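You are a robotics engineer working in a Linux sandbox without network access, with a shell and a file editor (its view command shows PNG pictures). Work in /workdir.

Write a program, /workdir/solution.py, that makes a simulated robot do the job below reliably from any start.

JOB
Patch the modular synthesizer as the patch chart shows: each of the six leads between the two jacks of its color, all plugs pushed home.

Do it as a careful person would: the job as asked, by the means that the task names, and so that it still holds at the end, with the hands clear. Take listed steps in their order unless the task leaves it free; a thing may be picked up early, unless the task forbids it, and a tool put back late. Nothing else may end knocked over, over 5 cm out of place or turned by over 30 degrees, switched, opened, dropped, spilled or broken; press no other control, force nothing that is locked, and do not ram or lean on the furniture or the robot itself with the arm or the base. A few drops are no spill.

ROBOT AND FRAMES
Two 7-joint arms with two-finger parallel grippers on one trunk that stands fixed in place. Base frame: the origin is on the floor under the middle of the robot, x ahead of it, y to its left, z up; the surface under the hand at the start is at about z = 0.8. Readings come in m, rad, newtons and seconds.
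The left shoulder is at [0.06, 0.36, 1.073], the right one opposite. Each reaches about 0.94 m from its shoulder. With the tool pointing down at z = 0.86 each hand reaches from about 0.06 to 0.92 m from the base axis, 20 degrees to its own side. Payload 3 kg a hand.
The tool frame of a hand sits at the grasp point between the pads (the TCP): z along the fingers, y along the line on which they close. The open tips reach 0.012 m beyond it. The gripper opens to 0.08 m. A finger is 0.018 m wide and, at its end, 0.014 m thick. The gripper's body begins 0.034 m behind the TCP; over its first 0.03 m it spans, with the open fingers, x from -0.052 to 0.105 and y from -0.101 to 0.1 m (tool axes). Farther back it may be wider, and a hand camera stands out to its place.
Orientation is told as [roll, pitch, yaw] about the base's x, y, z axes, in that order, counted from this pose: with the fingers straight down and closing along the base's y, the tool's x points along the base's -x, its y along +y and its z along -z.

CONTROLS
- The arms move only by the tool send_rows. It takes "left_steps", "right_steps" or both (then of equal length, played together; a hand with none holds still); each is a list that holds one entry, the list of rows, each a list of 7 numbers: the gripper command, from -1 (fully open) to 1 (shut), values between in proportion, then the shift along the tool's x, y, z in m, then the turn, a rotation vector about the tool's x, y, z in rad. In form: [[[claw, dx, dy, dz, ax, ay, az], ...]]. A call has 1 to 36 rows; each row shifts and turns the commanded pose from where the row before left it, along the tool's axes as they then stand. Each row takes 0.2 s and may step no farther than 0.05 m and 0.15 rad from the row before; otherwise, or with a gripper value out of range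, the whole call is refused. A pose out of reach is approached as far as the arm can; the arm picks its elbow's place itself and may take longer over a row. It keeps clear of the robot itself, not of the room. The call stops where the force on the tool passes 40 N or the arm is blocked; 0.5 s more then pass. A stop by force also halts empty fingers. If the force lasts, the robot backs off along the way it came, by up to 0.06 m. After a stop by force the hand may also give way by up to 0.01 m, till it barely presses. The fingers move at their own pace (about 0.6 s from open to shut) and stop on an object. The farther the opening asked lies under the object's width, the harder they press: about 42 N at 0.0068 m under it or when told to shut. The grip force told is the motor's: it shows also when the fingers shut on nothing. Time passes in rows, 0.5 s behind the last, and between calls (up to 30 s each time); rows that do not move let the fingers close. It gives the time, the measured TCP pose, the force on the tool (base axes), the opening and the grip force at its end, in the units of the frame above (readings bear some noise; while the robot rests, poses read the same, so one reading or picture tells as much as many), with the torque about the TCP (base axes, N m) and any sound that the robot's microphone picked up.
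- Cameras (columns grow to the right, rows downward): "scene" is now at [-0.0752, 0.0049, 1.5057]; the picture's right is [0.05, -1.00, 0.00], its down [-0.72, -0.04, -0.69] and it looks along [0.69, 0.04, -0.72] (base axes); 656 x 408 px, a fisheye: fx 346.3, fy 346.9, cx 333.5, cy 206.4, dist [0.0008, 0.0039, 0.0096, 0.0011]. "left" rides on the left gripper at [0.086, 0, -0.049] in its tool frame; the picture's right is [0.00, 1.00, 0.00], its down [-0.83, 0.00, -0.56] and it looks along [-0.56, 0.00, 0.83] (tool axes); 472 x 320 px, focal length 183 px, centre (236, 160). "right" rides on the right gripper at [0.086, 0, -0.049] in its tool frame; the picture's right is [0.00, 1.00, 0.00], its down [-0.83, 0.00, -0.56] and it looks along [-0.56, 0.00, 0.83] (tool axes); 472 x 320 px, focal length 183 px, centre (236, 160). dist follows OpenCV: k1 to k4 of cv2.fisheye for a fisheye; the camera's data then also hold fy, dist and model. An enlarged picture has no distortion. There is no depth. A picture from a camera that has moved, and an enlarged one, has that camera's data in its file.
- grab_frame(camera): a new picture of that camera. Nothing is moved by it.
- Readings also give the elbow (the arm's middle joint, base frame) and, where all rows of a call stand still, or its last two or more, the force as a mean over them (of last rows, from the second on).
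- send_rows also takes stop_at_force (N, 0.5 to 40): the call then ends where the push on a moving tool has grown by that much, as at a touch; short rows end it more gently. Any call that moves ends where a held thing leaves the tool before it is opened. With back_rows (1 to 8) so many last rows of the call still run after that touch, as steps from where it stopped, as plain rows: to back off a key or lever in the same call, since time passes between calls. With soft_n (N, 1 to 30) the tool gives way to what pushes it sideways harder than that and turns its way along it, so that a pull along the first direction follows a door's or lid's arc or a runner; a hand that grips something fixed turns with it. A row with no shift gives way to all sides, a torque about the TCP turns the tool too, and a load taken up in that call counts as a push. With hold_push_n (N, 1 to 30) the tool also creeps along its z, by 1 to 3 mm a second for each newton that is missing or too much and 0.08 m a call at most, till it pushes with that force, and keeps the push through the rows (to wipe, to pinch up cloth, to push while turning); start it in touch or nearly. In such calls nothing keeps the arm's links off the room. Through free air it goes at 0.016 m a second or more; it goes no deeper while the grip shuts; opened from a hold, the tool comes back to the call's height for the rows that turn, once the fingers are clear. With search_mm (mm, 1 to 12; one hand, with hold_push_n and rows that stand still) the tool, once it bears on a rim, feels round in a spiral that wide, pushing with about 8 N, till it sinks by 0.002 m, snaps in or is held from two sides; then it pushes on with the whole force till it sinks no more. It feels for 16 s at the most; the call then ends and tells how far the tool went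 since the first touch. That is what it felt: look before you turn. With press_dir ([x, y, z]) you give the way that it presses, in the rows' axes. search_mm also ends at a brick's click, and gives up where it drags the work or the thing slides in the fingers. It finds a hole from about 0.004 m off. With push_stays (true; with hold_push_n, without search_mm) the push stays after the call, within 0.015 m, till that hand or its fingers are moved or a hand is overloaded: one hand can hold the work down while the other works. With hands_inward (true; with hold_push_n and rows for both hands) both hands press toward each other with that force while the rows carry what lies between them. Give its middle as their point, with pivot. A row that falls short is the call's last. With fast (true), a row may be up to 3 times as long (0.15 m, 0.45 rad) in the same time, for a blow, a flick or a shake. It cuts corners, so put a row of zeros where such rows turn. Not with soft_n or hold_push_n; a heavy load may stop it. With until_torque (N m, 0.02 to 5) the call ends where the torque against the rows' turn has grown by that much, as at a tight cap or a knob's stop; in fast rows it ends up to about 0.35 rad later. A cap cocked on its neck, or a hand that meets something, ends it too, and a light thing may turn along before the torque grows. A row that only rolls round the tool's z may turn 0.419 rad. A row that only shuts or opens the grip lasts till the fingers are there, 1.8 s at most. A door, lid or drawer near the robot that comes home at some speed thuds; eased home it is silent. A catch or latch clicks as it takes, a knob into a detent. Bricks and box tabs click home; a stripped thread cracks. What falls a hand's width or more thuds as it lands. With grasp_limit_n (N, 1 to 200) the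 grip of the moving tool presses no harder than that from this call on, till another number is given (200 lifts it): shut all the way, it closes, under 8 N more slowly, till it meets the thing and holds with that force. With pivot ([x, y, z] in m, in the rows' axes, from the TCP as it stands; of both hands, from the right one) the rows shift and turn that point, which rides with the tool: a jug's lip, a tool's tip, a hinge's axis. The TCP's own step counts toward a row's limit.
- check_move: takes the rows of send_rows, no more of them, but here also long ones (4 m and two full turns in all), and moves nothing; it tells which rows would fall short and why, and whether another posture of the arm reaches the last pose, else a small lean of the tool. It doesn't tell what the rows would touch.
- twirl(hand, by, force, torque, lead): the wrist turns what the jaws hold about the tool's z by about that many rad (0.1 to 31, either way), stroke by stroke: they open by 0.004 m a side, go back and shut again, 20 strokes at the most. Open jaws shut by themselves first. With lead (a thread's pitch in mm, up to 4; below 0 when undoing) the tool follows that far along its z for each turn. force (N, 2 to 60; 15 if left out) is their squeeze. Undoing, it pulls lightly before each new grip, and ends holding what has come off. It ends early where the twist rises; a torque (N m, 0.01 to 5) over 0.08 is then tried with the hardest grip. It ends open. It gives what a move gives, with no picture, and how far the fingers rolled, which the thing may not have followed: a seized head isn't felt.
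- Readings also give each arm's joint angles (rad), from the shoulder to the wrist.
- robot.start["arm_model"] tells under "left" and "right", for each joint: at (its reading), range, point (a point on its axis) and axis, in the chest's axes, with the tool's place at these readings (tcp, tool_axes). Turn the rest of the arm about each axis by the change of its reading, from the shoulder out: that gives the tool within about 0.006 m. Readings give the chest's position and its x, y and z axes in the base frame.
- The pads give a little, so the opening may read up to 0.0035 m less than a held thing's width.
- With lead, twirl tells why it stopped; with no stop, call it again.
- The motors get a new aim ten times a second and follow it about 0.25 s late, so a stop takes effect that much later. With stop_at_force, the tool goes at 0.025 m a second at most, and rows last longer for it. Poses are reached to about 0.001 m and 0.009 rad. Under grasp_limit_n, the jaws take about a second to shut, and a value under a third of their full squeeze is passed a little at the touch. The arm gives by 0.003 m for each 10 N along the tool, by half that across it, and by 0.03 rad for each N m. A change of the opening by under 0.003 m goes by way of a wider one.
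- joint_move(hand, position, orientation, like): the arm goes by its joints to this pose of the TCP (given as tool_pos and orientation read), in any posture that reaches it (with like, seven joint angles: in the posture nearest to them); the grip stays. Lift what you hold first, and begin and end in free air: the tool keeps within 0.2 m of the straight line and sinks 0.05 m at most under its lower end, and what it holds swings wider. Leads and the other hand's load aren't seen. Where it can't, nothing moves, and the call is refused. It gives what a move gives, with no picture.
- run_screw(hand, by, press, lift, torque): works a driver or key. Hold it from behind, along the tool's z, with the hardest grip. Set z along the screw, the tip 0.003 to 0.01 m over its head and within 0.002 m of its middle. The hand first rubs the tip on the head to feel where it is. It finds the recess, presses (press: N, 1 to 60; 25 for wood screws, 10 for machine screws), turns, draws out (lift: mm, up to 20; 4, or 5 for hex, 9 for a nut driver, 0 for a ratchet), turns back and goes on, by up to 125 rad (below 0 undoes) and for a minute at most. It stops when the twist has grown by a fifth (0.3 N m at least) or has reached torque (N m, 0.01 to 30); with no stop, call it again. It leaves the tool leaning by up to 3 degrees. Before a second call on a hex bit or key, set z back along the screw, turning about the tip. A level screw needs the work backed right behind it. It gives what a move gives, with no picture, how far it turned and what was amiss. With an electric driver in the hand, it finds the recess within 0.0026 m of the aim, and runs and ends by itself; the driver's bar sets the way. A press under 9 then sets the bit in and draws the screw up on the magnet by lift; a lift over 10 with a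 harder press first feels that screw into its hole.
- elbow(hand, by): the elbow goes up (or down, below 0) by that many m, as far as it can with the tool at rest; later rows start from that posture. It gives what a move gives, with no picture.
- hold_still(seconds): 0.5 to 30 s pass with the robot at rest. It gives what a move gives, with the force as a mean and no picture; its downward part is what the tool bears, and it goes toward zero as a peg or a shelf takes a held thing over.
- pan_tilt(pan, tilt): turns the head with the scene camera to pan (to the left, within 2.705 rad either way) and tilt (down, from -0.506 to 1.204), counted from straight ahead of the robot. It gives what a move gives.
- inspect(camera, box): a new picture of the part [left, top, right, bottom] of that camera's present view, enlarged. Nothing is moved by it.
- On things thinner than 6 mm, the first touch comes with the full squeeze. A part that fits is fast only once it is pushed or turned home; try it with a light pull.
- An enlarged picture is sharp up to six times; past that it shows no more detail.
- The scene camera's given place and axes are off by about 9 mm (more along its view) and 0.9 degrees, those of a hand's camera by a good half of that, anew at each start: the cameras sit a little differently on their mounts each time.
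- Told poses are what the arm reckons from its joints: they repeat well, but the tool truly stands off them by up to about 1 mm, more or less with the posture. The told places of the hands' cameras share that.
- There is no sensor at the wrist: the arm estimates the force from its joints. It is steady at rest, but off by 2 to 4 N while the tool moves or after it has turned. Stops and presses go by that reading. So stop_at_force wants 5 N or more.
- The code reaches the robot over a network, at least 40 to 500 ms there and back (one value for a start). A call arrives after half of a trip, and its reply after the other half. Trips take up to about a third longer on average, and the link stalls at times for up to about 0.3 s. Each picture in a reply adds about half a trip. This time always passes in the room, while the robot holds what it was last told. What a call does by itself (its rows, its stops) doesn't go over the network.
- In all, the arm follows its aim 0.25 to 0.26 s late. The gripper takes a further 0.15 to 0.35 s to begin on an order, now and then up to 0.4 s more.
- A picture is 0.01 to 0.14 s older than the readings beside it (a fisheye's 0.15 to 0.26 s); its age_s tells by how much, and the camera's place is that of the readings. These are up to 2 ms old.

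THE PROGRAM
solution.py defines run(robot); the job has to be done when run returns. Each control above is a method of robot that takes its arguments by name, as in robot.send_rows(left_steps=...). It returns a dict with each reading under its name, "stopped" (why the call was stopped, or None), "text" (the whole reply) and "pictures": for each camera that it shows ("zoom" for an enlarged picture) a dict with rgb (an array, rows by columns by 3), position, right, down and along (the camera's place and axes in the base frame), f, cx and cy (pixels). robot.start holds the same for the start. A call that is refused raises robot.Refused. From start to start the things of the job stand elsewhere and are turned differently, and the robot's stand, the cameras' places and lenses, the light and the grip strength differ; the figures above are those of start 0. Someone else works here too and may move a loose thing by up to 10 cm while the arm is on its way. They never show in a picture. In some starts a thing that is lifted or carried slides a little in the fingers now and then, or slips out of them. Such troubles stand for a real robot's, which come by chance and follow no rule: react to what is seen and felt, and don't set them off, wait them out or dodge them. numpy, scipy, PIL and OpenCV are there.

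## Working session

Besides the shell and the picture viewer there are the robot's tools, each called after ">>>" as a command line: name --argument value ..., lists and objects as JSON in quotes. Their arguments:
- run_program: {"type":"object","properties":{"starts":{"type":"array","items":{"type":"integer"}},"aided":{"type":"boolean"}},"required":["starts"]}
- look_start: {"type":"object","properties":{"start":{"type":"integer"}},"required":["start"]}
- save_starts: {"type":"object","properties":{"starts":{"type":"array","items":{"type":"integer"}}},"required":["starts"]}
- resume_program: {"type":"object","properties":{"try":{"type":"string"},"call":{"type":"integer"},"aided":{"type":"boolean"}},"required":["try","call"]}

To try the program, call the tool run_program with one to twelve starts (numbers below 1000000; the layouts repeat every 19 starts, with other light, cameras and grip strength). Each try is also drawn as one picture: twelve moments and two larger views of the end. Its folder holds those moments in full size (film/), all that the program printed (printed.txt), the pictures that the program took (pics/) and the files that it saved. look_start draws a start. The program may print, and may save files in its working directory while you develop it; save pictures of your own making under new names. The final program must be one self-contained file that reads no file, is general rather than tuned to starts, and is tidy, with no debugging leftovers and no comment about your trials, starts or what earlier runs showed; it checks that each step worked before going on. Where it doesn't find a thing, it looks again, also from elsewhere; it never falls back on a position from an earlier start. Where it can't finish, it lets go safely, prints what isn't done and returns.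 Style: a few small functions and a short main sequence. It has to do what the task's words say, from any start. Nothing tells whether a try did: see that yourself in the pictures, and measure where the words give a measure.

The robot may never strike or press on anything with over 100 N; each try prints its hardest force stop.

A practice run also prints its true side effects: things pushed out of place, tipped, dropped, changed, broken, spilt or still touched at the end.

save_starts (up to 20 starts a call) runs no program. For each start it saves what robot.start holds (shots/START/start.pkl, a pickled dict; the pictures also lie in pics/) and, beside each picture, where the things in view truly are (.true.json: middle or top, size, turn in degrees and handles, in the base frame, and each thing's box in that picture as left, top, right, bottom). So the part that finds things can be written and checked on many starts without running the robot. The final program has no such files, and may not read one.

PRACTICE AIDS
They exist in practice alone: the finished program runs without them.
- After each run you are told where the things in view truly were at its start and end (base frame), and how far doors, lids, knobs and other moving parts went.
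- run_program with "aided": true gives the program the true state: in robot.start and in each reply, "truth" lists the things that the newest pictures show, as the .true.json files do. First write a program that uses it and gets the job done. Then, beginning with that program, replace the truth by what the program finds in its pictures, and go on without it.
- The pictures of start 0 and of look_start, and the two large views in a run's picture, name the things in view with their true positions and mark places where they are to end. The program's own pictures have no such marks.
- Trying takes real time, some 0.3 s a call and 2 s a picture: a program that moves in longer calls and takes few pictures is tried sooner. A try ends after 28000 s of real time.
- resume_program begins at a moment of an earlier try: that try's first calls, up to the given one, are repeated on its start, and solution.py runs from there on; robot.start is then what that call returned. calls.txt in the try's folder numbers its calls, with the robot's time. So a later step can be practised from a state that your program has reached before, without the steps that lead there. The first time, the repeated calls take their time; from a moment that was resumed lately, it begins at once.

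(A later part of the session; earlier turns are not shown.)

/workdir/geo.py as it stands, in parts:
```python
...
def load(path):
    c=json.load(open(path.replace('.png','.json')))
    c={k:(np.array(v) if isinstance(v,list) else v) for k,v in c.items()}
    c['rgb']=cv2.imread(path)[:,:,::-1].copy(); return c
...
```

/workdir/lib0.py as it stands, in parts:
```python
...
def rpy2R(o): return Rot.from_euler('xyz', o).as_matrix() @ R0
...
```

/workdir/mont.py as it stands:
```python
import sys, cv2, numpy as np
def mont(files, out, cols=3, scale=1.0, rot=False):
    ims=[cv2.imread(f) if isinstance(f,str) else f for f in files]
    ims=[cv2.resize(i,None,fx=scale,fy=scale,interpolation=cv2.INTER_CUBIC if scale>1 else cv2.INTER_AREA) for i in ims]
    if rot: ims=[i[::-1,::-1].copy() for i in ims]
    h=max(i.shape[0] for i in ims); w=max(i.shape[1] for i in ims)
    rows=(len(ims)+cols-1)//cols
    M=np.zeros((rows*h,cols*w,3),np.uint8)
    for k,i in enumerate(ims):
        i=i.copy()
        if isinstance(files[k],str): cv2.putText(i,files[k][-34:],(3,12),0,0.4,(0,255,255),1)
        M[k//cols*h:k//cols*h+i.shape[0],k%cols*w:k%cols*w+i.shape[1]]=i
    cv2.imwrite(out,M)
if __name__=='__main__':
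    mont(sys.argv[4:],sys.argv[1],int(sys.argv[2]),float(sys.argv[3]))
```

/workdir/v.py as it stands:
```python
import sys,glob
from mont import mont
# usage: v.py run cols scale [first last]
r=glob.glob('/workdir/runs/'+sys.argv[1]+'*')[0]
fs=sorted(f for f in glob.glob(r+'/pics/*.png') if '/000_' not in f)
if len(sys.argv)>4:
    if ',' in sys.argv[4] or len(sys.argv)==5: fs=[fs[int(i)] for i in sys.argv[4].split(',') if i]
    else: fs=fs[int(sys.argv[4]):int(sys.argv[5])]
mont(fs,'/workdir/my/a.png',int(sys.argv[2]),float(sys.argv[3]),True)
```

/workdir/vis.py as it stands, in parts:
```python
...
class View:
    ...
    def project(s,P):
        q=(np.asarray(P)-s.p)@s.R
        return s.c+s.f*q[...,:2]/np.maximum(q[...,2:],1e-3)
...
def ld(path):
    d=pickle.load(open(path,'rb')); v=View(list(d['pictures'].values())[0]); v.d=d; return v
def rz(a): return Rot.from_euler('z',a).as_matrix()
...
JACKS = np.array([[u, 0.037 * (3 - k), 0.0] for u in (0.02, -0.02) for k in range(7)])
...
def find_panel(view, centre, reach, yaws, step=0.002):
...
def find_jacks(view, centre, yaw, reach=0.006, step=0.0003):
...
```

>>> run_program --starts '[0,2,6,13,35]' --aided true

```text
start 0: the program ran to its end; ended at 53 s after 49 calls; force stops 0; side effects: none; picture: runs/008_start0/film.png
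truly, at the start (base frame, m): green patch lead middle [0.599, 0.134, 0.803]; green plug middle [0.587, 0.273, 0.806], turned -177.0 degrees; green plug middle [0.6, -0.006, 0.806], turned -177.0 degrees; orange patch lead middle [0.628, 0.136, 0.803]; orange plug middle [0.617, 0.275, 0.806], turned -177.0 degrees; orange plug middle [0.63, -0.003, 0.806], turned -177.0 degrees; red patch lead middle [0.664, 0.124, 0.803]; red plug middle [0.65, 0.263, 0.806], turned -176.0 degrees; red plug middle [0.667, -0.016, 0.806], turned -176.0 degrees; purple patch lead middle [0.712, 0.122, 0.803]; purple plug middle [0.705, 0.261, 0.806], turned -179.0 degrees; purple plug middle [0.709, -0.018, 0.806], turned -179.0 degrees; yellow patch lead middle [0.752, 0.129, 0.803]; yellow plug middle [0.754, 0.268, 0.806], turned 177.0 degrees; yellow plug middle [0.74, -0.01, 0.806], turned 177.0 degrees; blue patch lead middle [0.817, 0.161, 0.803]
truly, at the end (base frame, m): green patch lead middle [0.599, 0.134, 0.803]; green plug middle [0.587, 0.273, 0.806], turned -177.0 degrees; green plug middle [0.6, -0.006, 0.806], turned -177.0 degrees; orange patch lead middle [0.628, 0.136, 0.803]; orange plug middle [0.617, 0.275, 0.806], turned -177.0 degrees; orange plug middle [0.63, -0.003, 0.806], turned -177.0 degrees; red patch lead middle [0.664, 0.124, 0.803]; red plug middle [0.65, 0.263, 0.806], turned -176.0 degrees; red plug middle [0.667, -0.016, 0.806], turned -176.0 degrees; purple patch lead middle [0.712, 0.122, 0.803]; purple plug middle [0.705, 0.261, 0.806], turned -179.0 degrees; purple plug middle [0.709, -0.018, 0.806], turned -179.0 degrees; yellow patch lead middle [0.752, 0.129, 0.803]; yellow plug middle [0.754, 0.268, 0.806], turned 177.0 degrees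; yellow plug middle [0.74, -0.01, 0.806], turned 177.0 degrees; blue patch lead middle [0.817, 0.161, 0.803]

start 2: the program ran to its end; ended at 57 s after 49 calls; force stops 0; side effects: none; picture: runs/008_start2/film.png
truly, at the start (base frame, m): green patch lead middle [0.555, 0.186, 0.803]; green plug middle [0.547, 0.325, 0.806], turned -179.0 degrees; green plug middle [0.553, 0.046, 0.806], turned -179.0 degrees; orange patch lead middle [0.593, 0.179, 0.803]; orange plug middle [0.588, 0.318, 0.806], turned 180.0 degrees; orange plug middle [0.588, 0.039, 0.806], turned 180.0 degrees; red patch lead middle [0.629, 0.185, 0.803]; red plug middle [0.624, 0.324, 0.806], turned 180.0 degrees; red plug middle [0.624, 0.045, 0.806], turned 180.0 degrees; purple patch lead middle [0.665, 0.179, 0.803]; purple plug middle [0.66, 0.318, 0.806], turned 180.0 degrees; purple plug middle [0.66, 0.039, 0.806], turned 180.0 degrees; yellow patch lead middle [0.696, 0.16, 0.803]; yellow plug middle [0.694, 0.299, 0.806], turned 179.0 degrees; yellow plug middle [0.688, 0.02, 0.806], turned 179.0 degrees; blue patch lead middle [0.752, 0.22, 0.803]
truly, at the end (base frame, m): green patch lead middle [0.555, 0.186, 0.803]; green plug middle [0.547, 0.325, 0.806], turned -179.0 degrees; green plug middle [0.553, 0.046, 0.806], turned -179.0 degrees; orange patch lead middle [0.593, 0.179, 0.803]; orange plug middle [0.588, 0.318, 0.806], turned 180.0 degrees; orange plug middle [0.588, 0.039, 0.806], turned 180.0 degrees; red patch lead middle [0.629, 0.185, 0.803]; red plug middle [0.624, 0.324, 0.806], turned 180.0 degrees; red plug middle [0.624, 0.045, 0.806], turned 180.0 degrees; purple patch lead middle [0.665, 0.179, 0.803]; purple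 plug middle [0.66, 0.318, 0.806], turned 180.0 degrees; purple plug middle [0.66, 0.039, 0.806], turned 180.0 degrees; yellow patch lead middle [0.696, 0.16, 0.803]; yellow plug middle [0.694, 0.299, 0.806], turned 179.0 degrees; yellow plug middle [0.688, 0.02, 0.806], turned 179.0 degrees; blue patch lead middle [0.752, 0.22, 0.803]

start 6: the program ran to its end; ended at 51 s after 49 calls; force stops 0; side effects: none; picture: runs/008_start6/film.png
truly, at the start (base frame, m): green patch lead middle [0.635, -0.05, 0.803]; green plug middle [0.634, 0.089, 0.806], turned 178.0 degrees; green plug middle [0.625, -0.189, 0.806], turned 178.0 degrees; orange patch lead middle [0.691, -0.044, 0.803]; orange plug middle [0.691, 0.096, 0.806], turned 178.0 degrees; orange plug middle [0.68, -0.183, 0.806], turned 178.0 degrees; red patch lead middle [0.731, -0.038, 0.803]; red plug middle [0.722, 0.102, 0.806], turned -178.0 degrees; red plug middle [0.73, -0.177, 0.806], turned -178.0 degrees; purple patch lead middle [0.765, 0.004, 0.803]; purple plug middle [0.762, 0.144, 0.806], turned 179.0 degrees; purple plug middle [0.759, -0.135, 0.806], turned 179.0 degrees; yellow patch lead middle [0.8, -0.028, 0.803]; yellow plug middle [0.798, 0.112, 0.806], turned 179.0 degrees; yellow plug middle [0.792, -0.167, 0.806], turned 179.0 degrees; blue patch lead middle [0.86, 0.002, 0.803]
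truly, at the end (base frame, m): green patch lead middle [0.635, -0.05, 0.803]; green plug middle [0.634, 0.089, 0.806], turned 178.0 degrees; green plug middle [0.625, -0.189, 0.806], turned 178.0 degrees; orange patch lead middle [0.691, -0.044, 0.803]; orange plug middle [0.691, 0.096, 0.806], turned 178.0 degrees; orange plug middle [0.68, -0.183, 0.806], turned 178.0 degrees; red patch lead middle [0.731, -0.038, 0.803]; red plug middle [0.722, 0.102, 0.806], turned -178.0 degrees; red plug middle [0.73, -0.177, 0.806], turned -178.0 degrees; purple patch lead middle [0.765, 0.004, 0.803]; purple plug middle [0.762, 0.144, 0.806], turned 179.0 degrees; purple plug middle [0.759, -0.135, 0.806], turned 179.0 degrees; yellow patch lead middle [0.8, -0.028, 0.803]; yellow plug middle [0.798, 0.112, 0.806], turned 179.0 degrees; yellow plug middle [0.792, -0.167, 0.806], turned 179.0 degrees; blue patch lead middle [0.86, 0.002, 0.803]

start 13: the program ran to its end; ended at 78 s after 49 calls; force stops 0; side effects: none; picture: runs/008_start13/film.png
truly, at the start (base frame, m): green patch lead middle [0.537, 0.001, 0.803]; green plug middle [0.535, 0.14, 0.806], turned 179.0 degrees; green plug middle [0.529, -0.139, 0.806], turned 179.0 degrees; orange patch lead middle [0.575, 0.02, 0.803]; orange plug middle [0.575, 0.16, 0.806], turned 178.0 degrees; orange plug middle [0.565, -0.119, 0.806], turned 178.0 degrees; red patch lead middle [0.62, 0.05, 0.803]; red plug middle [0.622, 0.189, 0.806], turned 177.0 degrees; red plug middle [0.608, -0.089, 0.806], turned 177.0 degrees; purple patch lead middle [0.665, 0.044, 0.803]; purple plug middle [0.658, 0.184, 0.806], turned -180.0 degrees; purple plug middle [0.661, -0.095, 0.806], turned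 -180.0 degrees; yellow patch lead middle [0.698, 0.036, 0.803]; yellow plug middle [0.696, 0.175, 0.806], turned 179.0 degrees; yellow plug middle [0.69, -0.103, 0.806], turned 179.0 degrees; blue patch lead middle [0.739, 0.047, 0.803]
truly, at the end (base frame, m): green patch lead middle [0.537, 0.001, 0.803]; green plug middle [0.535, 0.14, 0.806], turned 179.0 degrees; green plug middle [0.529, -0.139, 0.806], turned 179.0 degrees; orange patch lead middle [0.575, 0.02, 0.803]; orange plug middle [0.575, 0.16, 0.806], turned 178.0 degrees; orange plug middle [0.565, -0.119, 0.806], turned 178.0 degrees; red patch lead middle [0.62, 0.05, 0.803]; red plug middle [0.622, 0.189, 0.806], turned 177.0 degrees; red plug middle [0.608, -0.089, 0.806], turned 177.0 degrees; purple patch lead middle [0.665, 0.044, 0.803]; purple plug middle [0.658, 0.184, 0.806], turned -180.0 degrees; purple plug middle [0.661, -0.095, 0.806], turned -180.0 degrees; yellow patch lead middle [0.698, 0.036, 0.803]; yellow plug middle [0.696, 0.175, 0.806], turned 179.0 degrees; yellow plug middle [0.69, -0.103, 0.806], turned 179.0 degrees; blue patch lead middle [0.739, 0.047, 0.803]

start 35: the program ran to its end; ended at 66 s after 49 calls; force stops 0; side effects: none; picture: runs/008_start35/film.png
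truly, at the start (base frame, m): green patch lead middle [0.658, 0.064, 0.803]; green plug middle [0.653, 0.204, 0.806], turned 180.0 degrees; green plug middle [0.653, -0.075, 0.806], turned 180.0 degrees; orange patch lead middle [0.693, 0.054, 0.803]; orange plug middle [0.691, 0.194, 0.806], turned 179.0 degrees; orange plug middle [0.685, -0.085, 0.806], turned 179.0 degrees; red patch lead middle [0.729, 0.029, 0.803]; red plug middle [0.726, 0.168, 0.806], turned 179.0 degrees; red plug middle [0.722, -0.111, 0.806], turned 179.0 degrees; purple patch lead middle [0.761, 0.057, 0.803]; purple plug middle [0.758, 0.197, 0.806], turned 179.0 degrees; purple plug middle [0.754, -0.082, 0.806], turned 179.0 degrees; yellow patch lead middle [0.792, -0.013, 0.803]; yellow plug middle [0.788, 0.126, 0.806], turned 180.0 degrees; yellow plug middle [0.786, -0.153, 0.806], turned 179.0 degrees; blue patch lead middle [0.836, 0.046, 0.803]
truly, at the end (base frame, m): green patch lead middle [0.658, 0.064, 0.803]; green plug middle [0.653, 0.204, 0.806], turned 180.0 degrees; green plug middle [0.653, -0.075, 0.806], turned 180.0 degrees; orange patch lead middle [0.693, 0.054, 0.803]; orange plug middle [0.691, 0.194, 0.806], turned 179.0 degrees; orange plug middle [0.685, -0.085, 0.806], turned 179.0 degrees; red patch lead middle [0.729, 0.029, 0.803]; red plug middle [0.726, 0.168, 0.806], turned 179.0 degrees; red plug middle [0.722, -0.111, 0.806], turned 179.0 degrees; purple patch lead middle [0.761, 0.057, 0.803]; purple plug middle [0.758, 0.197, 0.806], turned 179.0 degrees; purple plug middle [0.754, -0.082, 0.806], turned 179.0 degrees; yellow patch lead middle [0.792, -0.013, 0.803]; yellow plug middle [0.788, 0.126, 0.806], turned 180.0 degrees; yellow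 plug middle [0.786, -0.153, 0.806], turned 179.0 degrees; blue patch lead middle [0.836, 0.046, 0.803]
```

```bash
cd /workdir; cat > ba.py <<'E'
from vis import *
import sys
res={}
for r in sorted(glob.glob('runs/008*')):
    c,yaw=pickle.load(open(r+'/synth.pk','rb'))
    obs=[]
    for h,n in [('right',7),('left',4)]:
        for i in range(n):
            v=ld(f'{r}/{h[0]}_{i}.pkl')
            s,c1,y1=find_panel(v,c,(0.03,0.03),yaw+np.radians([-2,-1,0,1,2]))
            J=find_jacks(v,c1,y1); J={k:x for k,x in J.items() if x[1]>0.8}
            R=rpy2R(v.d[h+'_orientation'])
            if 'start2' in r: print(h,i,round(float(s),2),len(J),R.T@(v.p-v.d[h+'_tool_pos'])*1000,(R.T@v.R[:,2])*1000,v.d[h+'_joint angles'])
            if J: obs.append((h,v.pic,list(J),np.array([x[0] for x in J.values()])))
    def f(x,det=False,free=False):
        out=[]
        for h,pic,k,uv in obs:
            v=View(pic,x[:6] if h=='right' else x[6:12])
            sc=np.array([1+x[16],1+x[17],1]) if free else 1
            if free: v.f*=1+x[18+(h=='left')]
            P=(JACKS[k]*sc)@rz(x[15]).T+x[12:15]
            e=(v.project(P)-uv)*((P-v.p)@v.R[:,2:])/v.f*1000
            out.append(e)
        if det: return out
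        return np.concatenate([o.ravel() for o in out])
    for free in [False,True]:
        s=least_squares(f,np.r_[np.zeros(12),c,yaw,0,0,0,0],kwargs=dict(free=free),loss='soft_l1',f_scale=0.5,x_scale=0.001)
        print(r,(s.x*1000).round(1)); 
        if not free: print('   mean',np.array([np.linalg.norm(o.mean(0)) for o in f(s.x,True,free)]).round(2),'std',np.array([np.linalg.norm(o.std(0)) for o in f(s.x,True,free)]).round(2)); res[r]=s.x
pickle.dump(res,open('my/ba.pk','wb'))
E
python3 ba.py; python3 - <<'E'
import pickle
from mont import mont
ims=[]
for s in [0,13]:
    for n in ['r_fing','r_finga','r_6','r_chart']:
        d=pickle.load(open(f'runs/008_start{s}/{n}.pkl','rb')); ims.append(list(d['pictures'].values())[0]['rgb'][:,:,::-1])
mont(ims,'my/a.png',4,1,True)
E
```

```text
runs/008_start0 [  -5.5   -3.9   -1.4   -9.     7.     5.7    3.6   -1.6   -2.3   -1.2    1.8   -2.3  645.6 -207.7  841.4   20.5    0.     0.     0.     0. ]
   mean [0.4  0.68 0.29 0.28 0.34 0.58 0.11 0.46 0.84 0.86 0.68] std [0.09 0.1  0.08 0.14 0.1  0.14 0.16 0.14 0.16 0.18 0.24]
runs/008_start0 [  -5.5   -4.2   -1.2   -9.7    7.     2.9    4.2   -2.5  -27.4   -3.5   -0.2   -5.5  645.7 -207.7  841.1   23.5    5.8   10.7  -10.3   62.8]
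runs/008_start13 [  -4.9    0.3    5.7   -3.5    7.8   -4.5   -5.9   -1.    -8.6   -2.8    2.     3.9  578.1 -336.8  840.6  118.8    0.     0.     0.     0. ]
   mean [0.12 0.09 0.64 0.05 0.63 0.27 0.05 0.14 0.94 0.53 0.67] std [0.1  0.09 0.13 0.13 0.12 0.18 0.18 0.07 0.16 0.07 0.17]
runs/008_start13 [  -4.9    0.4    6.2   -3.1    7.7   -4.7   -5.7   -0.9   -7.5   -2.7    1.5    3.5  578.1 -336.8  840.6  119.    -3.8   -0.2   -2.2   -2.4]
right 0 0.73 14 [ 85.6617   0.9466 -48.6711] [-563.2688    0.2386  826.2737] [0.248, 0.291, 0.07, 1.812, 0.087, 1.37, 0.29]
right 1 0.73 14 [ 86.4348   1.1209 -48.5994] [-563.0276    1.7302  826.4363] [0.375, 0.22, 0.049, 1.881, 0.037, 1.265, 1.031]
right 2 0.72 14 [ 86.7606   0.0105 -48.0521] [-562.8722    1.6503  826.5423] [0.312, -0.229, 0.003, 2.482, 0.607, 0.62, 1.377]
right 3 0.7 14 [ 84.926    0.8626 -48.6411] [-562.5789   -0.7526  826.7433] [0.318, 0.113, -0.079, 2.03, 0.12, 1.208, -0.44]
right 4 0.74 14 [ 84.5584   0.09   -49.2967] [-561.6881   -1.1405  827.3483] [0.473, -0.059, 0.072, 2.218, -0.552, 1.091, -0.688]
right 5 0.73 9 [ 86.0187   1.2    -48.618 ] [-563.4173    0.0454  826.1725] [0.379, -0.129, 0.037, 2.506, -0.103, 0.62, 0.494]
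right 6 0.71 13 [ 85.8041   1.1749 -48.5461] [-562.9052    0.1425  826.5215] [0.349, 0.185, 0.014, 2.26, -0.009, 0.695, 0.368]
left 0 0.63 14 [ 87.2616  -0.4756 -48.9426] [-562.5602    1.2122  826.7554] [0.428, 0.061, 0.288, 2.082, 0.176, 0.838, -0.166]
left 1 0.57 12 [ 85.9651  -0.9682 -49.2078] [-561.6719    0.5436  827.3599] [0.393, -0.035, 0.264, 2.251, 0.017, 0.579, -0.956]
left 2 0.7 7 [ 86.9576   0.0342 -49.2991] [-563.2706   -0.243   826.2725] [0.494, 0.014, 0.422, 2.152, -0.087, 0.745, 0.693]
left 3 0.56 14 [ 87.2044   0.5031 -48.8546] [-562.7466   -0.3072  826.6294] [0.272, 0.047, 0.182, 2.253, 1.18, 0.969, -0.091]
runs/008_start2 [   5.6   -1.7   -1.1   -2.4   -2.8    4.3   -0.8    5.9   -4.8    6.4   -1.2  -10.4  581.3 -167.   840.3  -95.2    0.     0.     0.     0. ]
   mean [0.17 0.32 0.38 0.25 0.39 0.09 0.14 0.32 1.05 0.03 1.28] std [0.07 0.08 0.09 0.08 0.07 0.09 0.13 0.24 0.46 0.19 0.31]
runs/008_start2 [   5.7   -2.1   -1.3   -3.2   -2.5    2.    -1.3    5.2  -23.3    4.    -0.2  -12.   581.2 -167.   840.4  -92.9   12.    15.5  -14.5   35.9]
runs/008_start35 [  -2.1   -1.    -4.8    5.4   -3.7   -8.6    4.     1.5   -4.2   -9.8    0.3    9.6  681.4 -339.7  839.9 -109.6    0.     0.     0.     0. ]
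   mean [ 0.28  0.12  0.38  0.26  0.21  0.29  0.17  0.55 25.16  0.28  0.18] std [0.06 0.13 0.09 0.09 0.07 0.14 0.16 0.25 3.32 0.21 0.13]
runs/008_start35 [  -1.9    0.4   -3.3    9.3   -3.7   -8.6    4.4    1.3   14.1   -9.7   -1.4   10.   681.8 -339.6  839.5 -109.4  -60.9  -60.3   59.7   13.1]
runs/008_start6 [  -0.7    0.4    3.2   -6.2   13.4    0.3    2.5    4.2   -0.5   -4.7   -0.9   -9.8  691.8 -392.2  840.1   41.6    0.     0.     0.     0. ]
   mean [ 0.06  0.16  0.2   0.43  0.27  0.11  0.1   0.52 25.31  0.39  0.21] std [0.09 0.1  0.1  0.11 0.1  0.09 0.14 0.18 3.25 0.09 0.14]
runs/008_start6 [  -0.9    1.5    4.7   -2.    13.7   -4.8    2.9    4.    15.1   -3.8   -2.8  -15.3  692.  -392.5  839.3   46.9  -64.5  -59.4   59.9   23.9]
```

View /workdir/my/a.png

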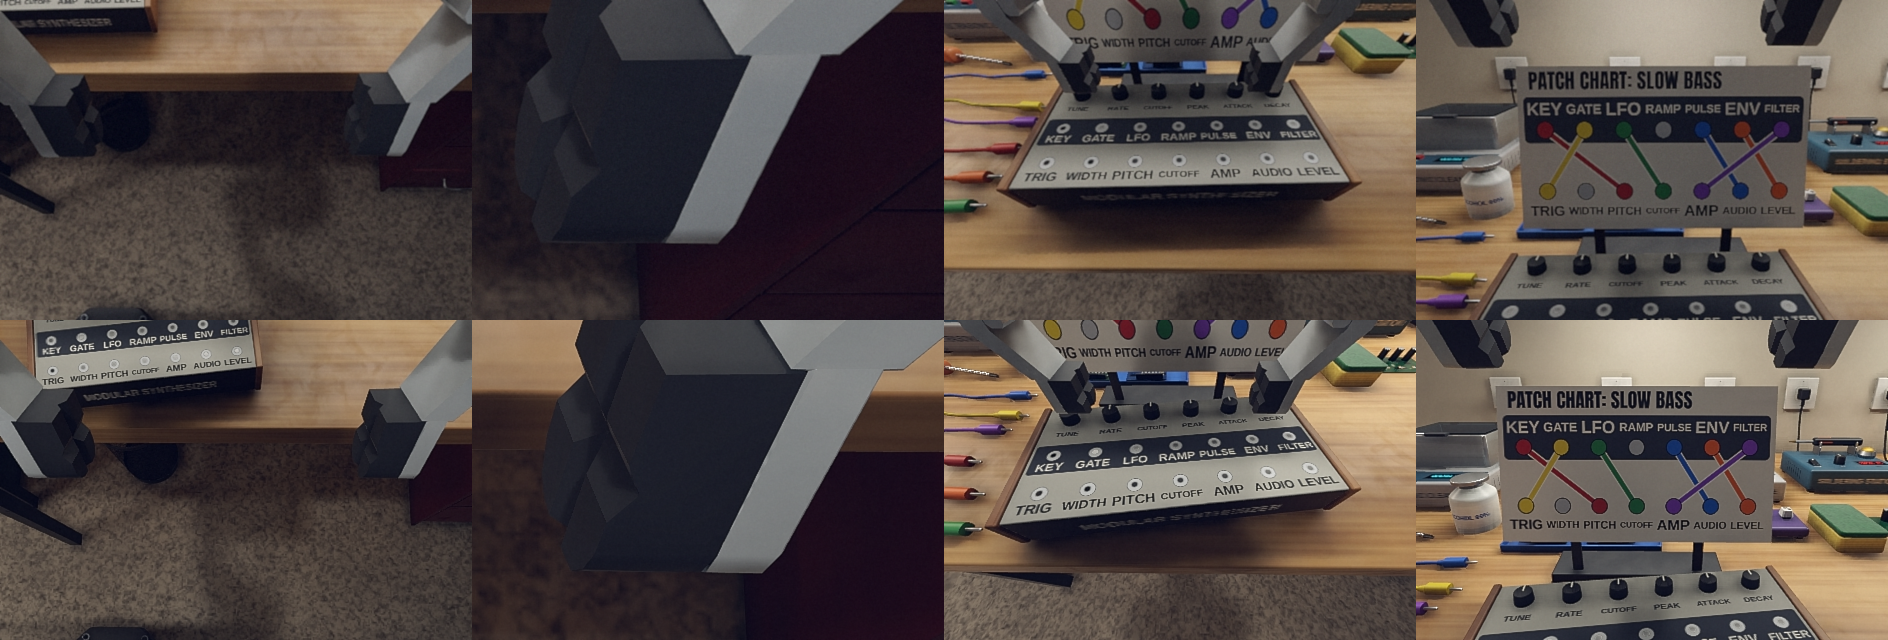

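```bash
cd /workdir; mkdir -p src; cat > src/a_base.py <<'E'
import cv2
import numpy as np
from scipy.optimize import least_squares, linear_sum_assignment
from scipy.spatial.transform import Rotation

X, Y, Z = np.eye(3)
FINGERS_DOWN = np.diag([-1.0, 1.0, -1.0])
CAMERA_PLACE = np.array([0.086, 0.0, -0.0486])
CAMERA_AXES = np.array([[0.0, -0.8271, -0.5620], [1.0, 0.0, 0.0], [0.0, -0.5620, 0.8271]])


def unit(v):
    v = np.asarray(v, float)
    return v / np.linalg.norm(v, axis=-1, keepdims=True)


def turn(rotvec):
    return Rotation.from_rotvec(rotvec).as_matrix()


def turn_between(a, b):
    return Rotation.from_matrix(a.T @ b).as_rotvec()


def axes(z, x):
    """Right-handed axes with the given z and an x as near to the given one as can be."""
    z = unit(z)
    y = unit(np.cross(z, x))
    return np.stack([np.cross(y, z), y, z], 1)


class Frame:
    """A place p with axes R."""

    def __init__(self, p, R):
        self.p, self.R = np.array(p, float), np.array(R, float)

    def out(self, local):
        return np.asarray(local) @ self.R.T + self.p

    def into(self, points):
        return (np.asarray(points) - self.p) @ self.R

    def shifted(self, by):
        return Frame(self.p + by, self.R)


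class Arm:
    def __init__(self, rig, name):
        self.rig, self.name = rig, name
        self.bias = np.zeros(3)
        self.mount = np.zeros(6)
        self.claw = -1.0
        self.aim = self.pose

    def read(self, what):
        return np.array(self.rig.state[f"{self.name}_{what}"])

    @property
    def pose(self):
        R = Rotation.from_euler("xyz", self.read("orientation")).as_matrix() @ FINGERS_DOWN
        return Frame(self.read("tool_pos") + self.bias, R)

    def rows_to(self, goal, count):
        shift = (goal.p - self.aim.p) / count
        spin = turn_between(self.aim.R, goal.R) / count
        rows = [[self.claw, *(shift @ self.aim.R @ turn(spin * i)), *spin] for i in range(count)]
        self.aim = goal
        return np.array(rows).tolist()

    def move(self, *path, **options):
        return self.rig.move({self: path}, **options)

    def grip(self, gap):
        self.claw = 1 - gap / 0.04
        self.rig.call("send_rows", **{f"{self.name}_steps": [[[self.claw] + [0.0] * 6]]})


class Rig:
    def __init__(self, robot):
        self.robot, self.state = robot, dict(robot.start)
        self.left, self.right = Arm(self, "left"), Arm(self, "right")

    def call(self, control, **arguments):
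        reply = getattr(self.robot, control)(**arguments)
        self.state.update(reply)
        return reply

    def move(self, paths, step=0.03, **options):
        rows = {arm: [] for arm in paths}
        for goals in zip(*paths.values()):
            count = max(max(np.linalg.norm(goal.p - arm.aim.p) / step, np.linalg.norm(turn_between(arm.aim.R, goal.R)) / 0.12)
                        for arm, goal in zip(paths, goals))
            for arm, goal in zip(paths, goals):
                rows[arm] += arm.rows_to(goal, int(count) + 1)
        for first in range(0, max(map(len, rows.values())), 36):
            reply = self.call("send_rows", **{f"{arm.name}_steps": [r[first:first + 36]] for arm, r in rows.items()}, **options)
            if reply["stopped"]:
                break
        arrived = True
        for arm in paths:
            pose = arm.pose
            if reply["stopped"] or np.linalg.norm(pose.p - arm.aim.p) > 0.004 or np.linalg.norm(turn_between(pose.R, arm.aim.R)) > 0.03:
                arm.aim, arrived = pose, False
        return arrived
E
cat > src/dbg.py <<'E'
import pickle
np.set_printoptions(precision=4, suppress=True, linewidth=200)
def st(arm, tag=''):
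    d = arm.rig.state; h = arm.name
    print(tag, d['t'], h[0], arm.pose.p, 'F', d[h + '_ft_force'], 'gap', d[h + '_finger_gap'], d[h + '_finger_force'], 'q', np.round(d[h + '_joint angles'], 1).tolist(), [l[:260] for l in d['text'].split('\n') if not l.startswith(('left_', 'right_', 'left joints', 'right joints', 'chest', 'head', 't:'))])
def shot(arm, name, P=None, size=0.08):
    if P is None: d = arm.rig.call('grab_frame', camera=arm.name)
    else:
        q = (arm.pose.into(P) - CAMERA_PLACE) @ CAMERA_AXES
        uv = np.array([236, 160]) + 183 * q[:2] / q[2]; hh = np.clip(183 * size / 2 / q[2], 27, 160); hw = hh * 1.475
        u = np.clip(uv[0], hw, 472 - hw); v = np.clip(uv[1], hh, 320 - hh)
        d = arm.rig.call('inspect', camera=arm.name, box=[int(u - hw), int(v - hh), int(u + hw), int(v + hh)])
    pickle.dump(dict(arm.rig.state), open(name + '.pkl', 'wb'))
    return d
def tr(d, n):
    T = [t for t in d.get('truth', []) if n in t['name']]
    print('   truth', [(t['centre'], t.get('yaw'), t.get('tilt')) for t in T]); return T
E
cat src/a_base.py src/dbg.py - > solution.py <<'E'
def run(robot):
    rig = Rig(robot); L, R = rig.left, rig.right
    for a in (L, R):
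        a.bias = robot.start['pictures'][a.name]['position'] - a.pose.out(CAMERA_PLACE); a.aim = a.pose; print(a.bias)
    panel = Frame([0.6456, -0.2077, 0.8403], turn(Z * 0.0205))
    a = unit([-0.013, 0.279, 0]); c = np.array([0.587, 0.273, 0.806])
    g = Frame(c + a * 0.0095 + Z * 0.0068, axes(-Z, a))
    L.claw = 0.56
    L.move(g.shifted(Z * 0.03)); L.move(g, step=0.01); st(L); L.grip(0); st(L)
    inH = L.pose.into(c); print(inH)
    jack = panel.out([-0.02, 0, 0])
    a = unit([-0.35, 0.35, -0.85]); c = jack + [-0.08, 0.11, 0.11]
    RH = axes(-Y + a * a[1], a)
    H = Frame(c - RH @ [inH[0], 0, inH[2]], RH)
    L.move(g.shifted([0, -0.03, 0.12]), g.shifted([-0.02, -0.1, 0.3]), H.shifted([0, 0.15, 0.2]), H.shifted([0, 0.0, 0.2]), H); st(L)
    th = np.radians(12); H = L.pose; a = H.R[:, 0]; c = H.out([inH[0], 0, inH[2]])
    side = H.R[:, 1] * np.sign(-H.R[0, 1])
    RI = axes(a * np.cos(th) - side * np.sin(th), side)
    G = Frame(c - a * 0.015, RI)
    R.claw = 0.4
    pre = Frame(G.out([0.04, 0, -0.03]), RI)
    R.move(pre.shifted([0, -0.05, 0.1]), pre); st(R, 'pre')
    tr(shot(R, 'a', c, 0.12), 'green plug'); shot(L, 'b', c, 0.12); print(c)
    R.move(Frame(G.out([0.015, 0, -0.002]), RI), G, step=0.005, stop_at_force=8); st(R, 'G'); st(L)
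    shot(R, 'c', c, 0.06); shot(L, 'd', c, 0.06)
    rig.call('inspect', camera='scene', box=[310, 90, 460, 240])
    R.grip(0); st(R); st(L)
    L.grip(0.03); st(R); st(L)
    L.move(Frame(H.out([0.0, 0, -0.06]), H.R)); st(L)
    tr(shot(R, 'e', c, 0.06), 'green plug'); shot(L, 'f', c, 0.06)
    print('inI', R.pose.into(c), R.pose.R.T @ a)
E
```

```text
(no output)
```

>>> run_program --starts '[0]' --aided true

```text
start 0: the program ran to its end; ended at 24 s after 16 calls; force stops 0; side effects: msyn green a is still touched; msyn green lead is still touched; picture: runs/009_start0/film.png
truly, at the start (base frame, m): green patch lead middle [0.599, 0.134, 0.803]; green plug middle [0.587, 0.273, 0.806], turned -177.0 degrees; green plug middle [0.6, -0.006, 0.806], turned -177.0 degrees; orange patch lead middle [0.628, 0.136, 0.803]; orange plug middle [0.617, 0.275, 0.806], turned -177.0 degrees; orange plug middle [0.63, -0.003, 0.806], turned -177.0 degrees; red patch lead middle [0.664, 0.124, 0.803]; red plug middle [0.65, 0.263, 0.806], turned -176.0 degrees; red plug middle [0.667, -0.016, 0.806], turned -176.0 degrees; purple patch lead middle [0.712, 0.122, 0.803]; purple plug middle [0.705, 0.261, 0.806], turned -179.0 degrees; purple plug middle [0.709, -0.018, 0.806], turned -179.0 degrees; yellow patch lead middle [0.752, 0.129, 0.803]; yellow plug middle [0.754, 0.268, 0.806], turned 177.0 degrees; yellow plug middle [0.74, -0.01, 0.806], turned 177.0 degrees; blue patch lead middle [0.817, 0.161, 0.803]
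truly, at the end (base frame, m): green patch lead middle [0.586, -0.168, 0.919]; green plug middle [0.547, -0.098, 0.951], turned 179.0 degrees; green plug middle [0.596, -0.153, 0.813], turned -137.0 degrees; orange patch lead middle [0.628, 0.136, 0.803]; orange plug middle [0.617, 0.275, 0.806], turned -177.0 degrees; orange plug middle [0.63, -0.003, 0.806], turned -177.0 degrees; red patch lead middle [0.664, 0.124, 0.803]; red plug middle [0.65, 0.263, 0.806], turned -176.0 degrees; red plug middle [0.667, -0.016, 0.806], turned -176.0 degrees; purple patch lead middle [0.712, 0.122, 0.803]; purple plug middle [0.705, 0.261, 0.806], turned -179.0 degrees; purple plug middle [0.709, -0.018, 0.806], turned -179.0 degrees; yellow patch lead middle [0.752, 0.129, 0.803]; yellow plug middle [0.754, 0.268, 0.806], turned 177.0 degrees; yellow plug middle [0.74, -0.01, 0.806], turned 177.0 degrees; blue patch lead middle [0.817, 0.161, 0.803]
[-0.0002 -0.0006  0.0001]
[-0.0009  0.0001  0.0001]
 4.6 l [0.5866 0.2817 0.8128] F [0.7, 1.4, -0.2] gap 0.0174 0.0 q [0.0, 0.4, 0.1, 2.3, -0.1, 0.4, -1.3] []
 5.9 l [0.5864 0.2821 0.8127] F [0.7, 0.8, -0.2] gap 0.0105 41.6 q [0.0, 0.4, 0.1, 2.3, -0.1, 0.4, -1.3] []
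[-0.0092  0.0001  0.0067]
 13.7 l [ 0.5435 -0.0883  0.9438] F [0.5, 2.1, -0.6] gap 0.0105 42.2 q [0.3, 0.5, 0.3, 2.0, 1.6, 1.0, -2.0] []
pre 15.9 r [ 0.5168 -0.1104  0.9976] F [-1.1, -1.5, -0.7] gap 0.024 0.1 q [0.3, 0.0, 0.1, 2.2, 0.5, 0.9, 0.2] []
   truth [([0.547, -0.097, 0.951], 179.0, 31), ([0.596, -0.153, 0.814], -131.0, 57)]
[ 0.5459 -0.0978  0.9495]
G 19.4 r [ 0.5507 -0.1026  0.9626] F [-0.2, 0.4, 1.2] gap 0.024 0.0 q [0.3, 0.2, 0.1, 2.2, 0.5, 0.9, 0.2] []
 19.4 l [ 0.5431 -0.0886  0.9437] F [0.1, 1.8, -0.9] gap 0.0105 41.6 q [0.3, 0.5, 0.3, 2.0, 1.6, 1.0, -2.0] []
 21.2 r [ 0.5507 -0.1024  0.9627] F [-1.4, 1.9, 2.4] gap 0.0108 41.9 q [0.3, 0.2, 0.1, 2.2, 0.5, 0.9, 0.2] []
 21.2 l [ 0.5431 -0.0888  0.9436] F [0.0, 1.3, -1.3] gap 0.0105 41.9 q [0.3, 0.5, 0.3, 2.0, 1.6, 1.0, -2.0] []
 22.4 r [ 0.5506 -0.1026  0.9626] F [-1.0, 2.2, 1.7] gap 0.0108 41.7 q [0.3, 0.2, 0.1, 2.2, 0.5, 0.9, 0.2] []
 22.4 l [ 0.5431 -0.0888  0.9436] F [0.3, 1.8, -0.6] gap 0.0297 0.0 q [0.3, 0.5, 0.3, 2.0, 1.6, 1.0, -2.0] []
 23.7 l [ 0.5511 -0.0328  0.9624] F [2.0, 1.0, -1.9] gap 0.0297 0.0 q [0.2, 0.4, 0.3, 2.1, 1.5, 1.1, -2.0] []
   truth [([0.547, -0.098, 0.951], 179.0, 31), ([0.596, -0.153, 0.814], -132.0, 58)]
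inI [ 0.0027 -0.      0.0146] [ 0.2087 -0.0014  0.978 ]
```

```bash
cd /workdir; head -7 runs/009*/printed.txt; tail -1 runs/009*/calls.txt; python3 v.py 009 4 1 0 8
```

```text
[-0.0002 -0.0006  0.0001]
[-0.0009  0.0001  0.0001]
 4.6 l [0.5866 0.2817 0.8128] F [0.7, 1.4, -0.2] gap 0.0174 0.0 q [0.0, 0.4, 0.1, 2.3, -0.1, 0.4, -1.3] []
 5.9 l [0.5864 0.2821 0.8127] F [0.7, 0.8, -0.2] gap 0.0105 41.6 q [0.0, 0.4, 0.1, 2.3, -0.1, 0.4, -1.3] []
[-0.0092  0.0001  0.0067]
 13.7 l [ 0.5435 -0.0883  0.9438] F [0.5, 2.1, -0.6] gap 0.0105 42.2 q [0.3, 0.5, 0.3, 2.0, 1.6, 1.0, -2.0] []
pre 15.9 r [ 0.5168 -0.1104  0.9976] F [-1.1, -1.5, -0.7] gap 0.024 0.1 q [0.3, 0.0, 0.1, 2.2, 0.5, 0.9, 0.2] []
16 24.0 s inspect
```

View /workdir/my/a.png

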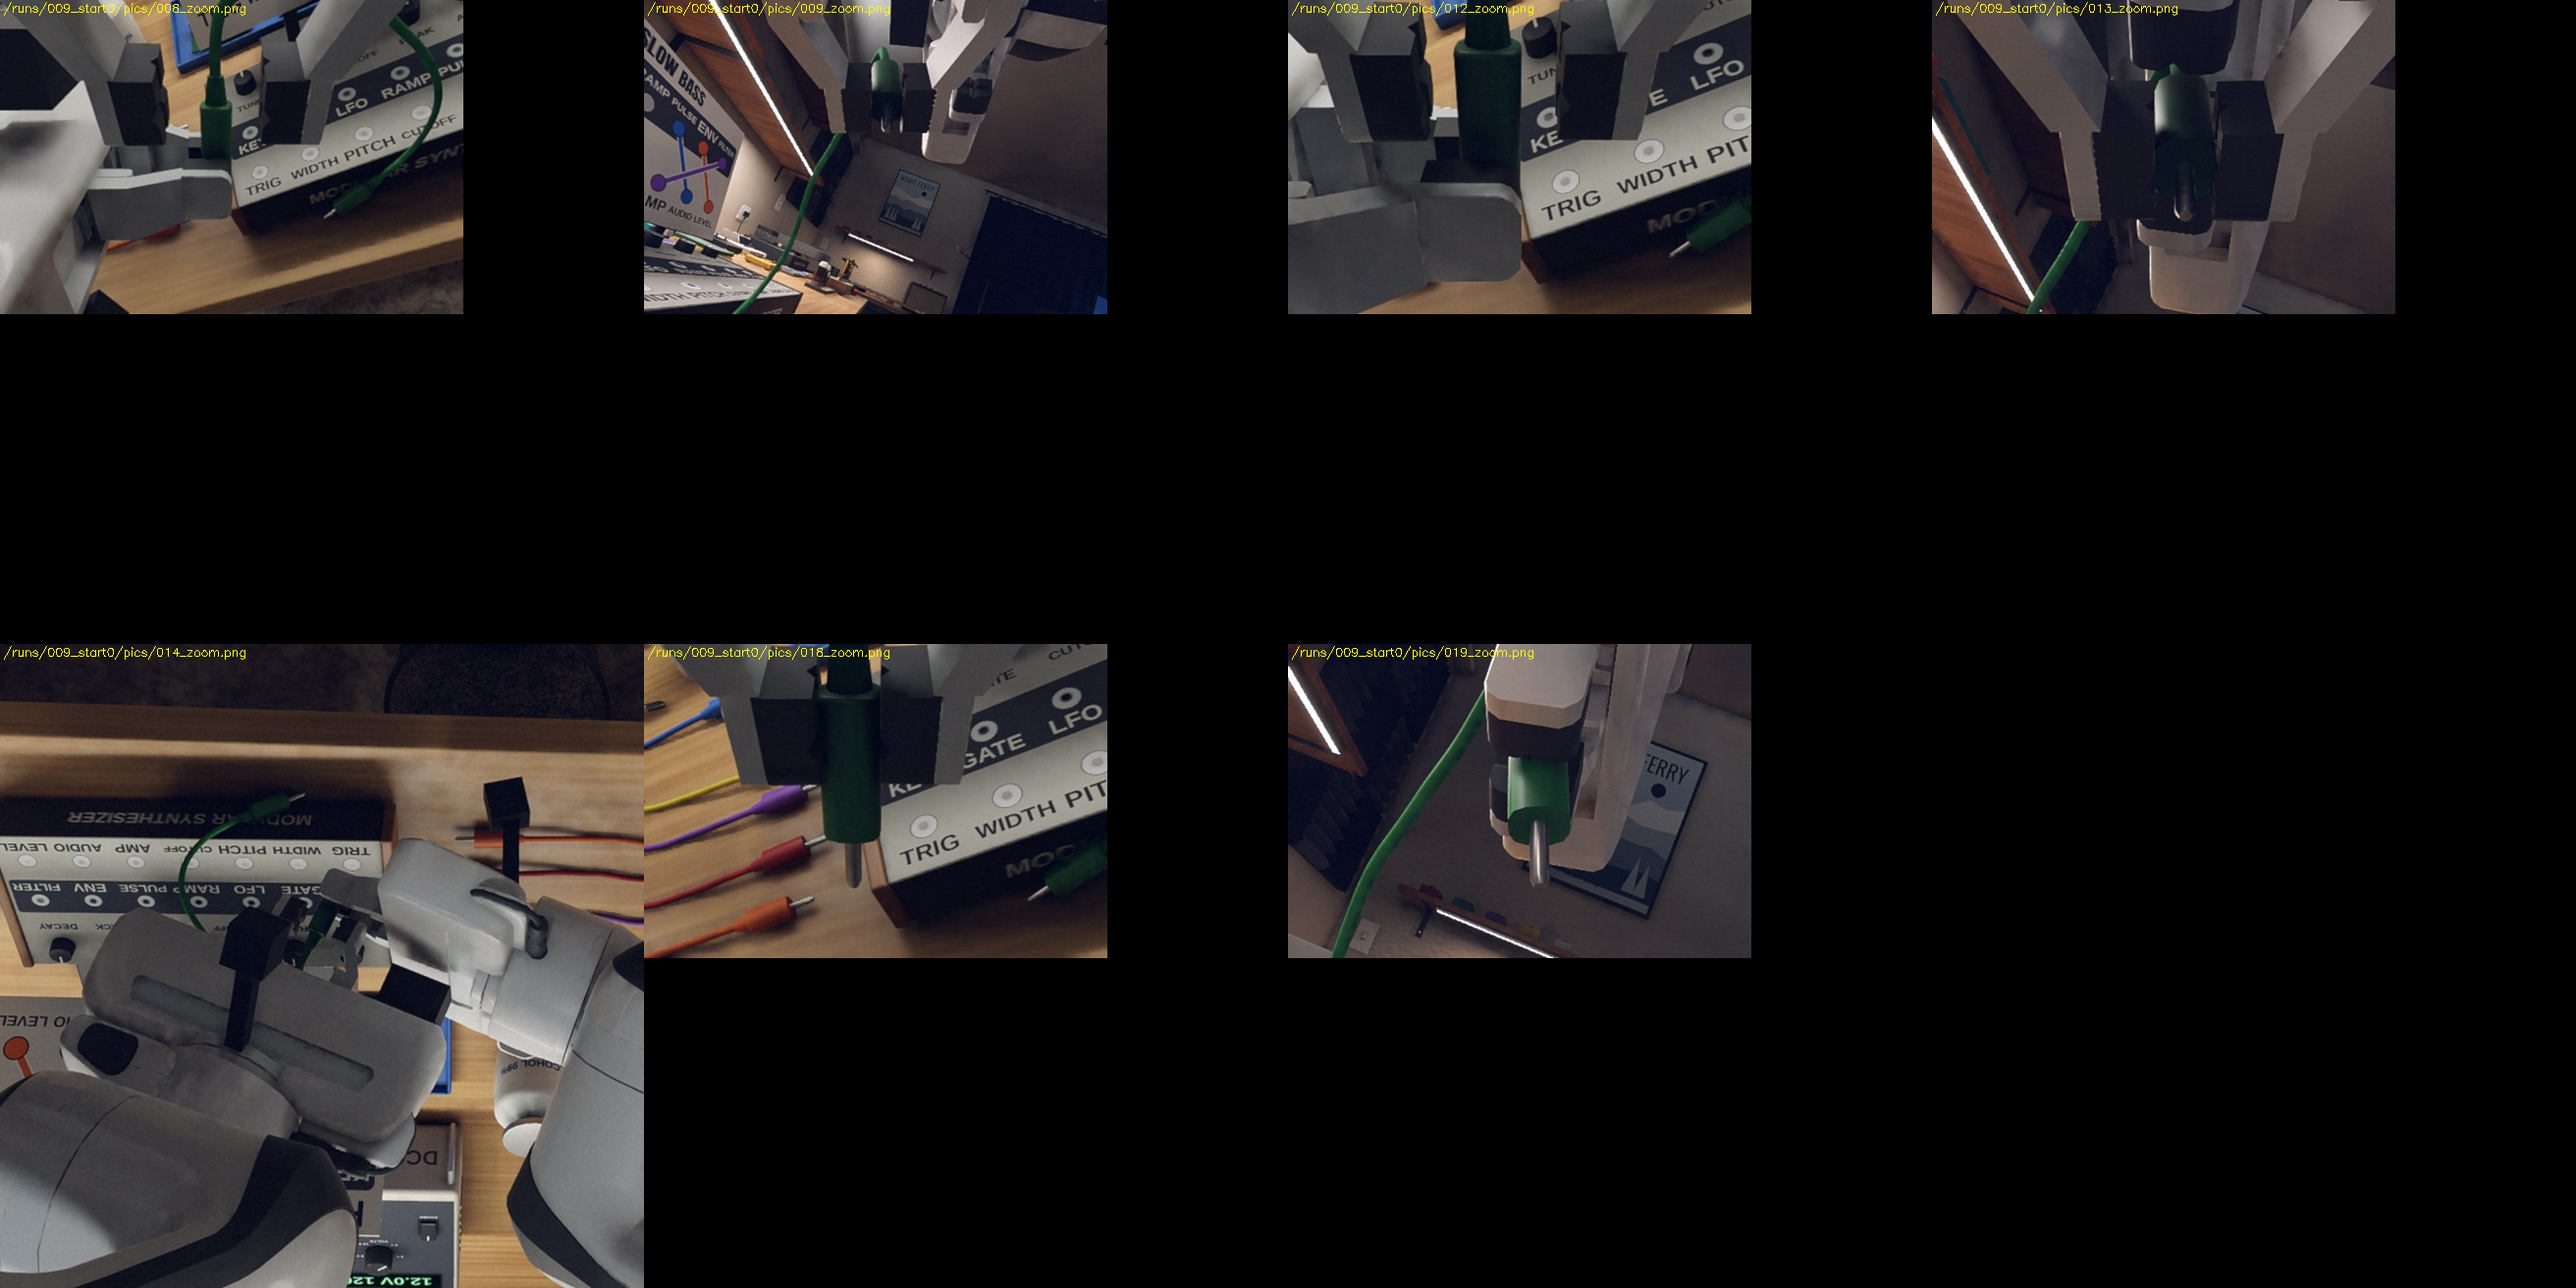

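```bash
cd /workdir; cat src/a_base.py src/dbg.py - > solution.py <<'E'
def run(robot):
    rig = Rig(robot)  if 'left_tool_pos' in robot.start else None
    if rig is None:
        robot.start.update(robot.hold_still(seconds=0.5)); rig = Rig(robot)
    L, R = rig.left, rig.right
    L.bias = np.array([-0.0002, -0.0006, 0.0001]); R.bias = np.array([-0.0009, 0.0001, 0.0001]); L.aim = L.pose; R.aim = R.pose
    R.claw = 1; L.claw = -1
    panel = Frame([0.6456, -0.2077, 0.8403], turn(Z * 0.0205))
    ax = unit([0.2087, 0, 0.978]); tip = np.array([0.0027, 0, 0.0146]) + ax * 0.0245
    RI = axes(-Z, -panel.R[:, 0]) @ axes(ax, X).T
    jack = panel.out([-0.02, 0, 0])
    def at(off): return Frame(jack + off - RI @ tip, RI)
    def rep(tag):
        d = rig.state
        print(tag, d['t'], ((R.pose.out(tip) - jack) * 1000).round(1), d['right_ft_force'], d['right_finger_gap'], [l[:200] for l in d['text'].split('\n') if not l.startswith(('left', 'right', 'chest', 'head', 't:', 'stopped in'))], (d['stopped'] or '')[:70])
    eye = jack + [0.0, 0.2, 0.11]; Rc = axes(jack - eye, X) @ CAMERA_AXES.T
    if Rc[2, 0] > 0: Rc = axes(jack - eye, -X) @ CAMERA_AXES.T
    L.move(L.aim.shifted([0, 0.05, 0.05]), Frame(eye - Rc @ CAMERA_PLACE, Rc).shifted([0, 0.03, 0.01]))
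    R.move(at([0, 0, 0.08]), at([0, 0, 0.004])); rep('hover')
    shot(R, 'a', jack + Z * 0.01, 0.05); tr(shot(L, 'b', jack + Z * 0.01, 0.05), 'green plug')
    for off in [(9, 0), (4, 0), (3, 0), (2, 0), (-3, 0), (-2, 0), (0, 3), (0, 2), (0, -3), (0, -2), (1, 0), (-1, 0), (0, 1), (0, -1), (0, 0)]:
        o = np.array([*off, 0]) / 1000
        R.move(at(o + Z * 0.004))
        R.move(at(o - Z * 0.008), step=0.0015, stop_at_force=6); rep(off)
        R.move(Frame([*R.aim.p[:2], at(Z * 0.004).p[2]], RI), step=0.004)
    for z in range(0, 18, 1):
        R.move(at(-Z * z / 1000)); rep(z)
        if R.read('ft_force')[2] > 25: break
    shot(R, 'c', jack + Z * 0.01, 0.05); tr(shot(L, 'd', jack + Z * 0.01, 0.05), 'green plug')
    for z in range(z, 2, -1):
        R.move(at(-Z * z / 1000)); rep(z)
E
```

```text
(no output)
```

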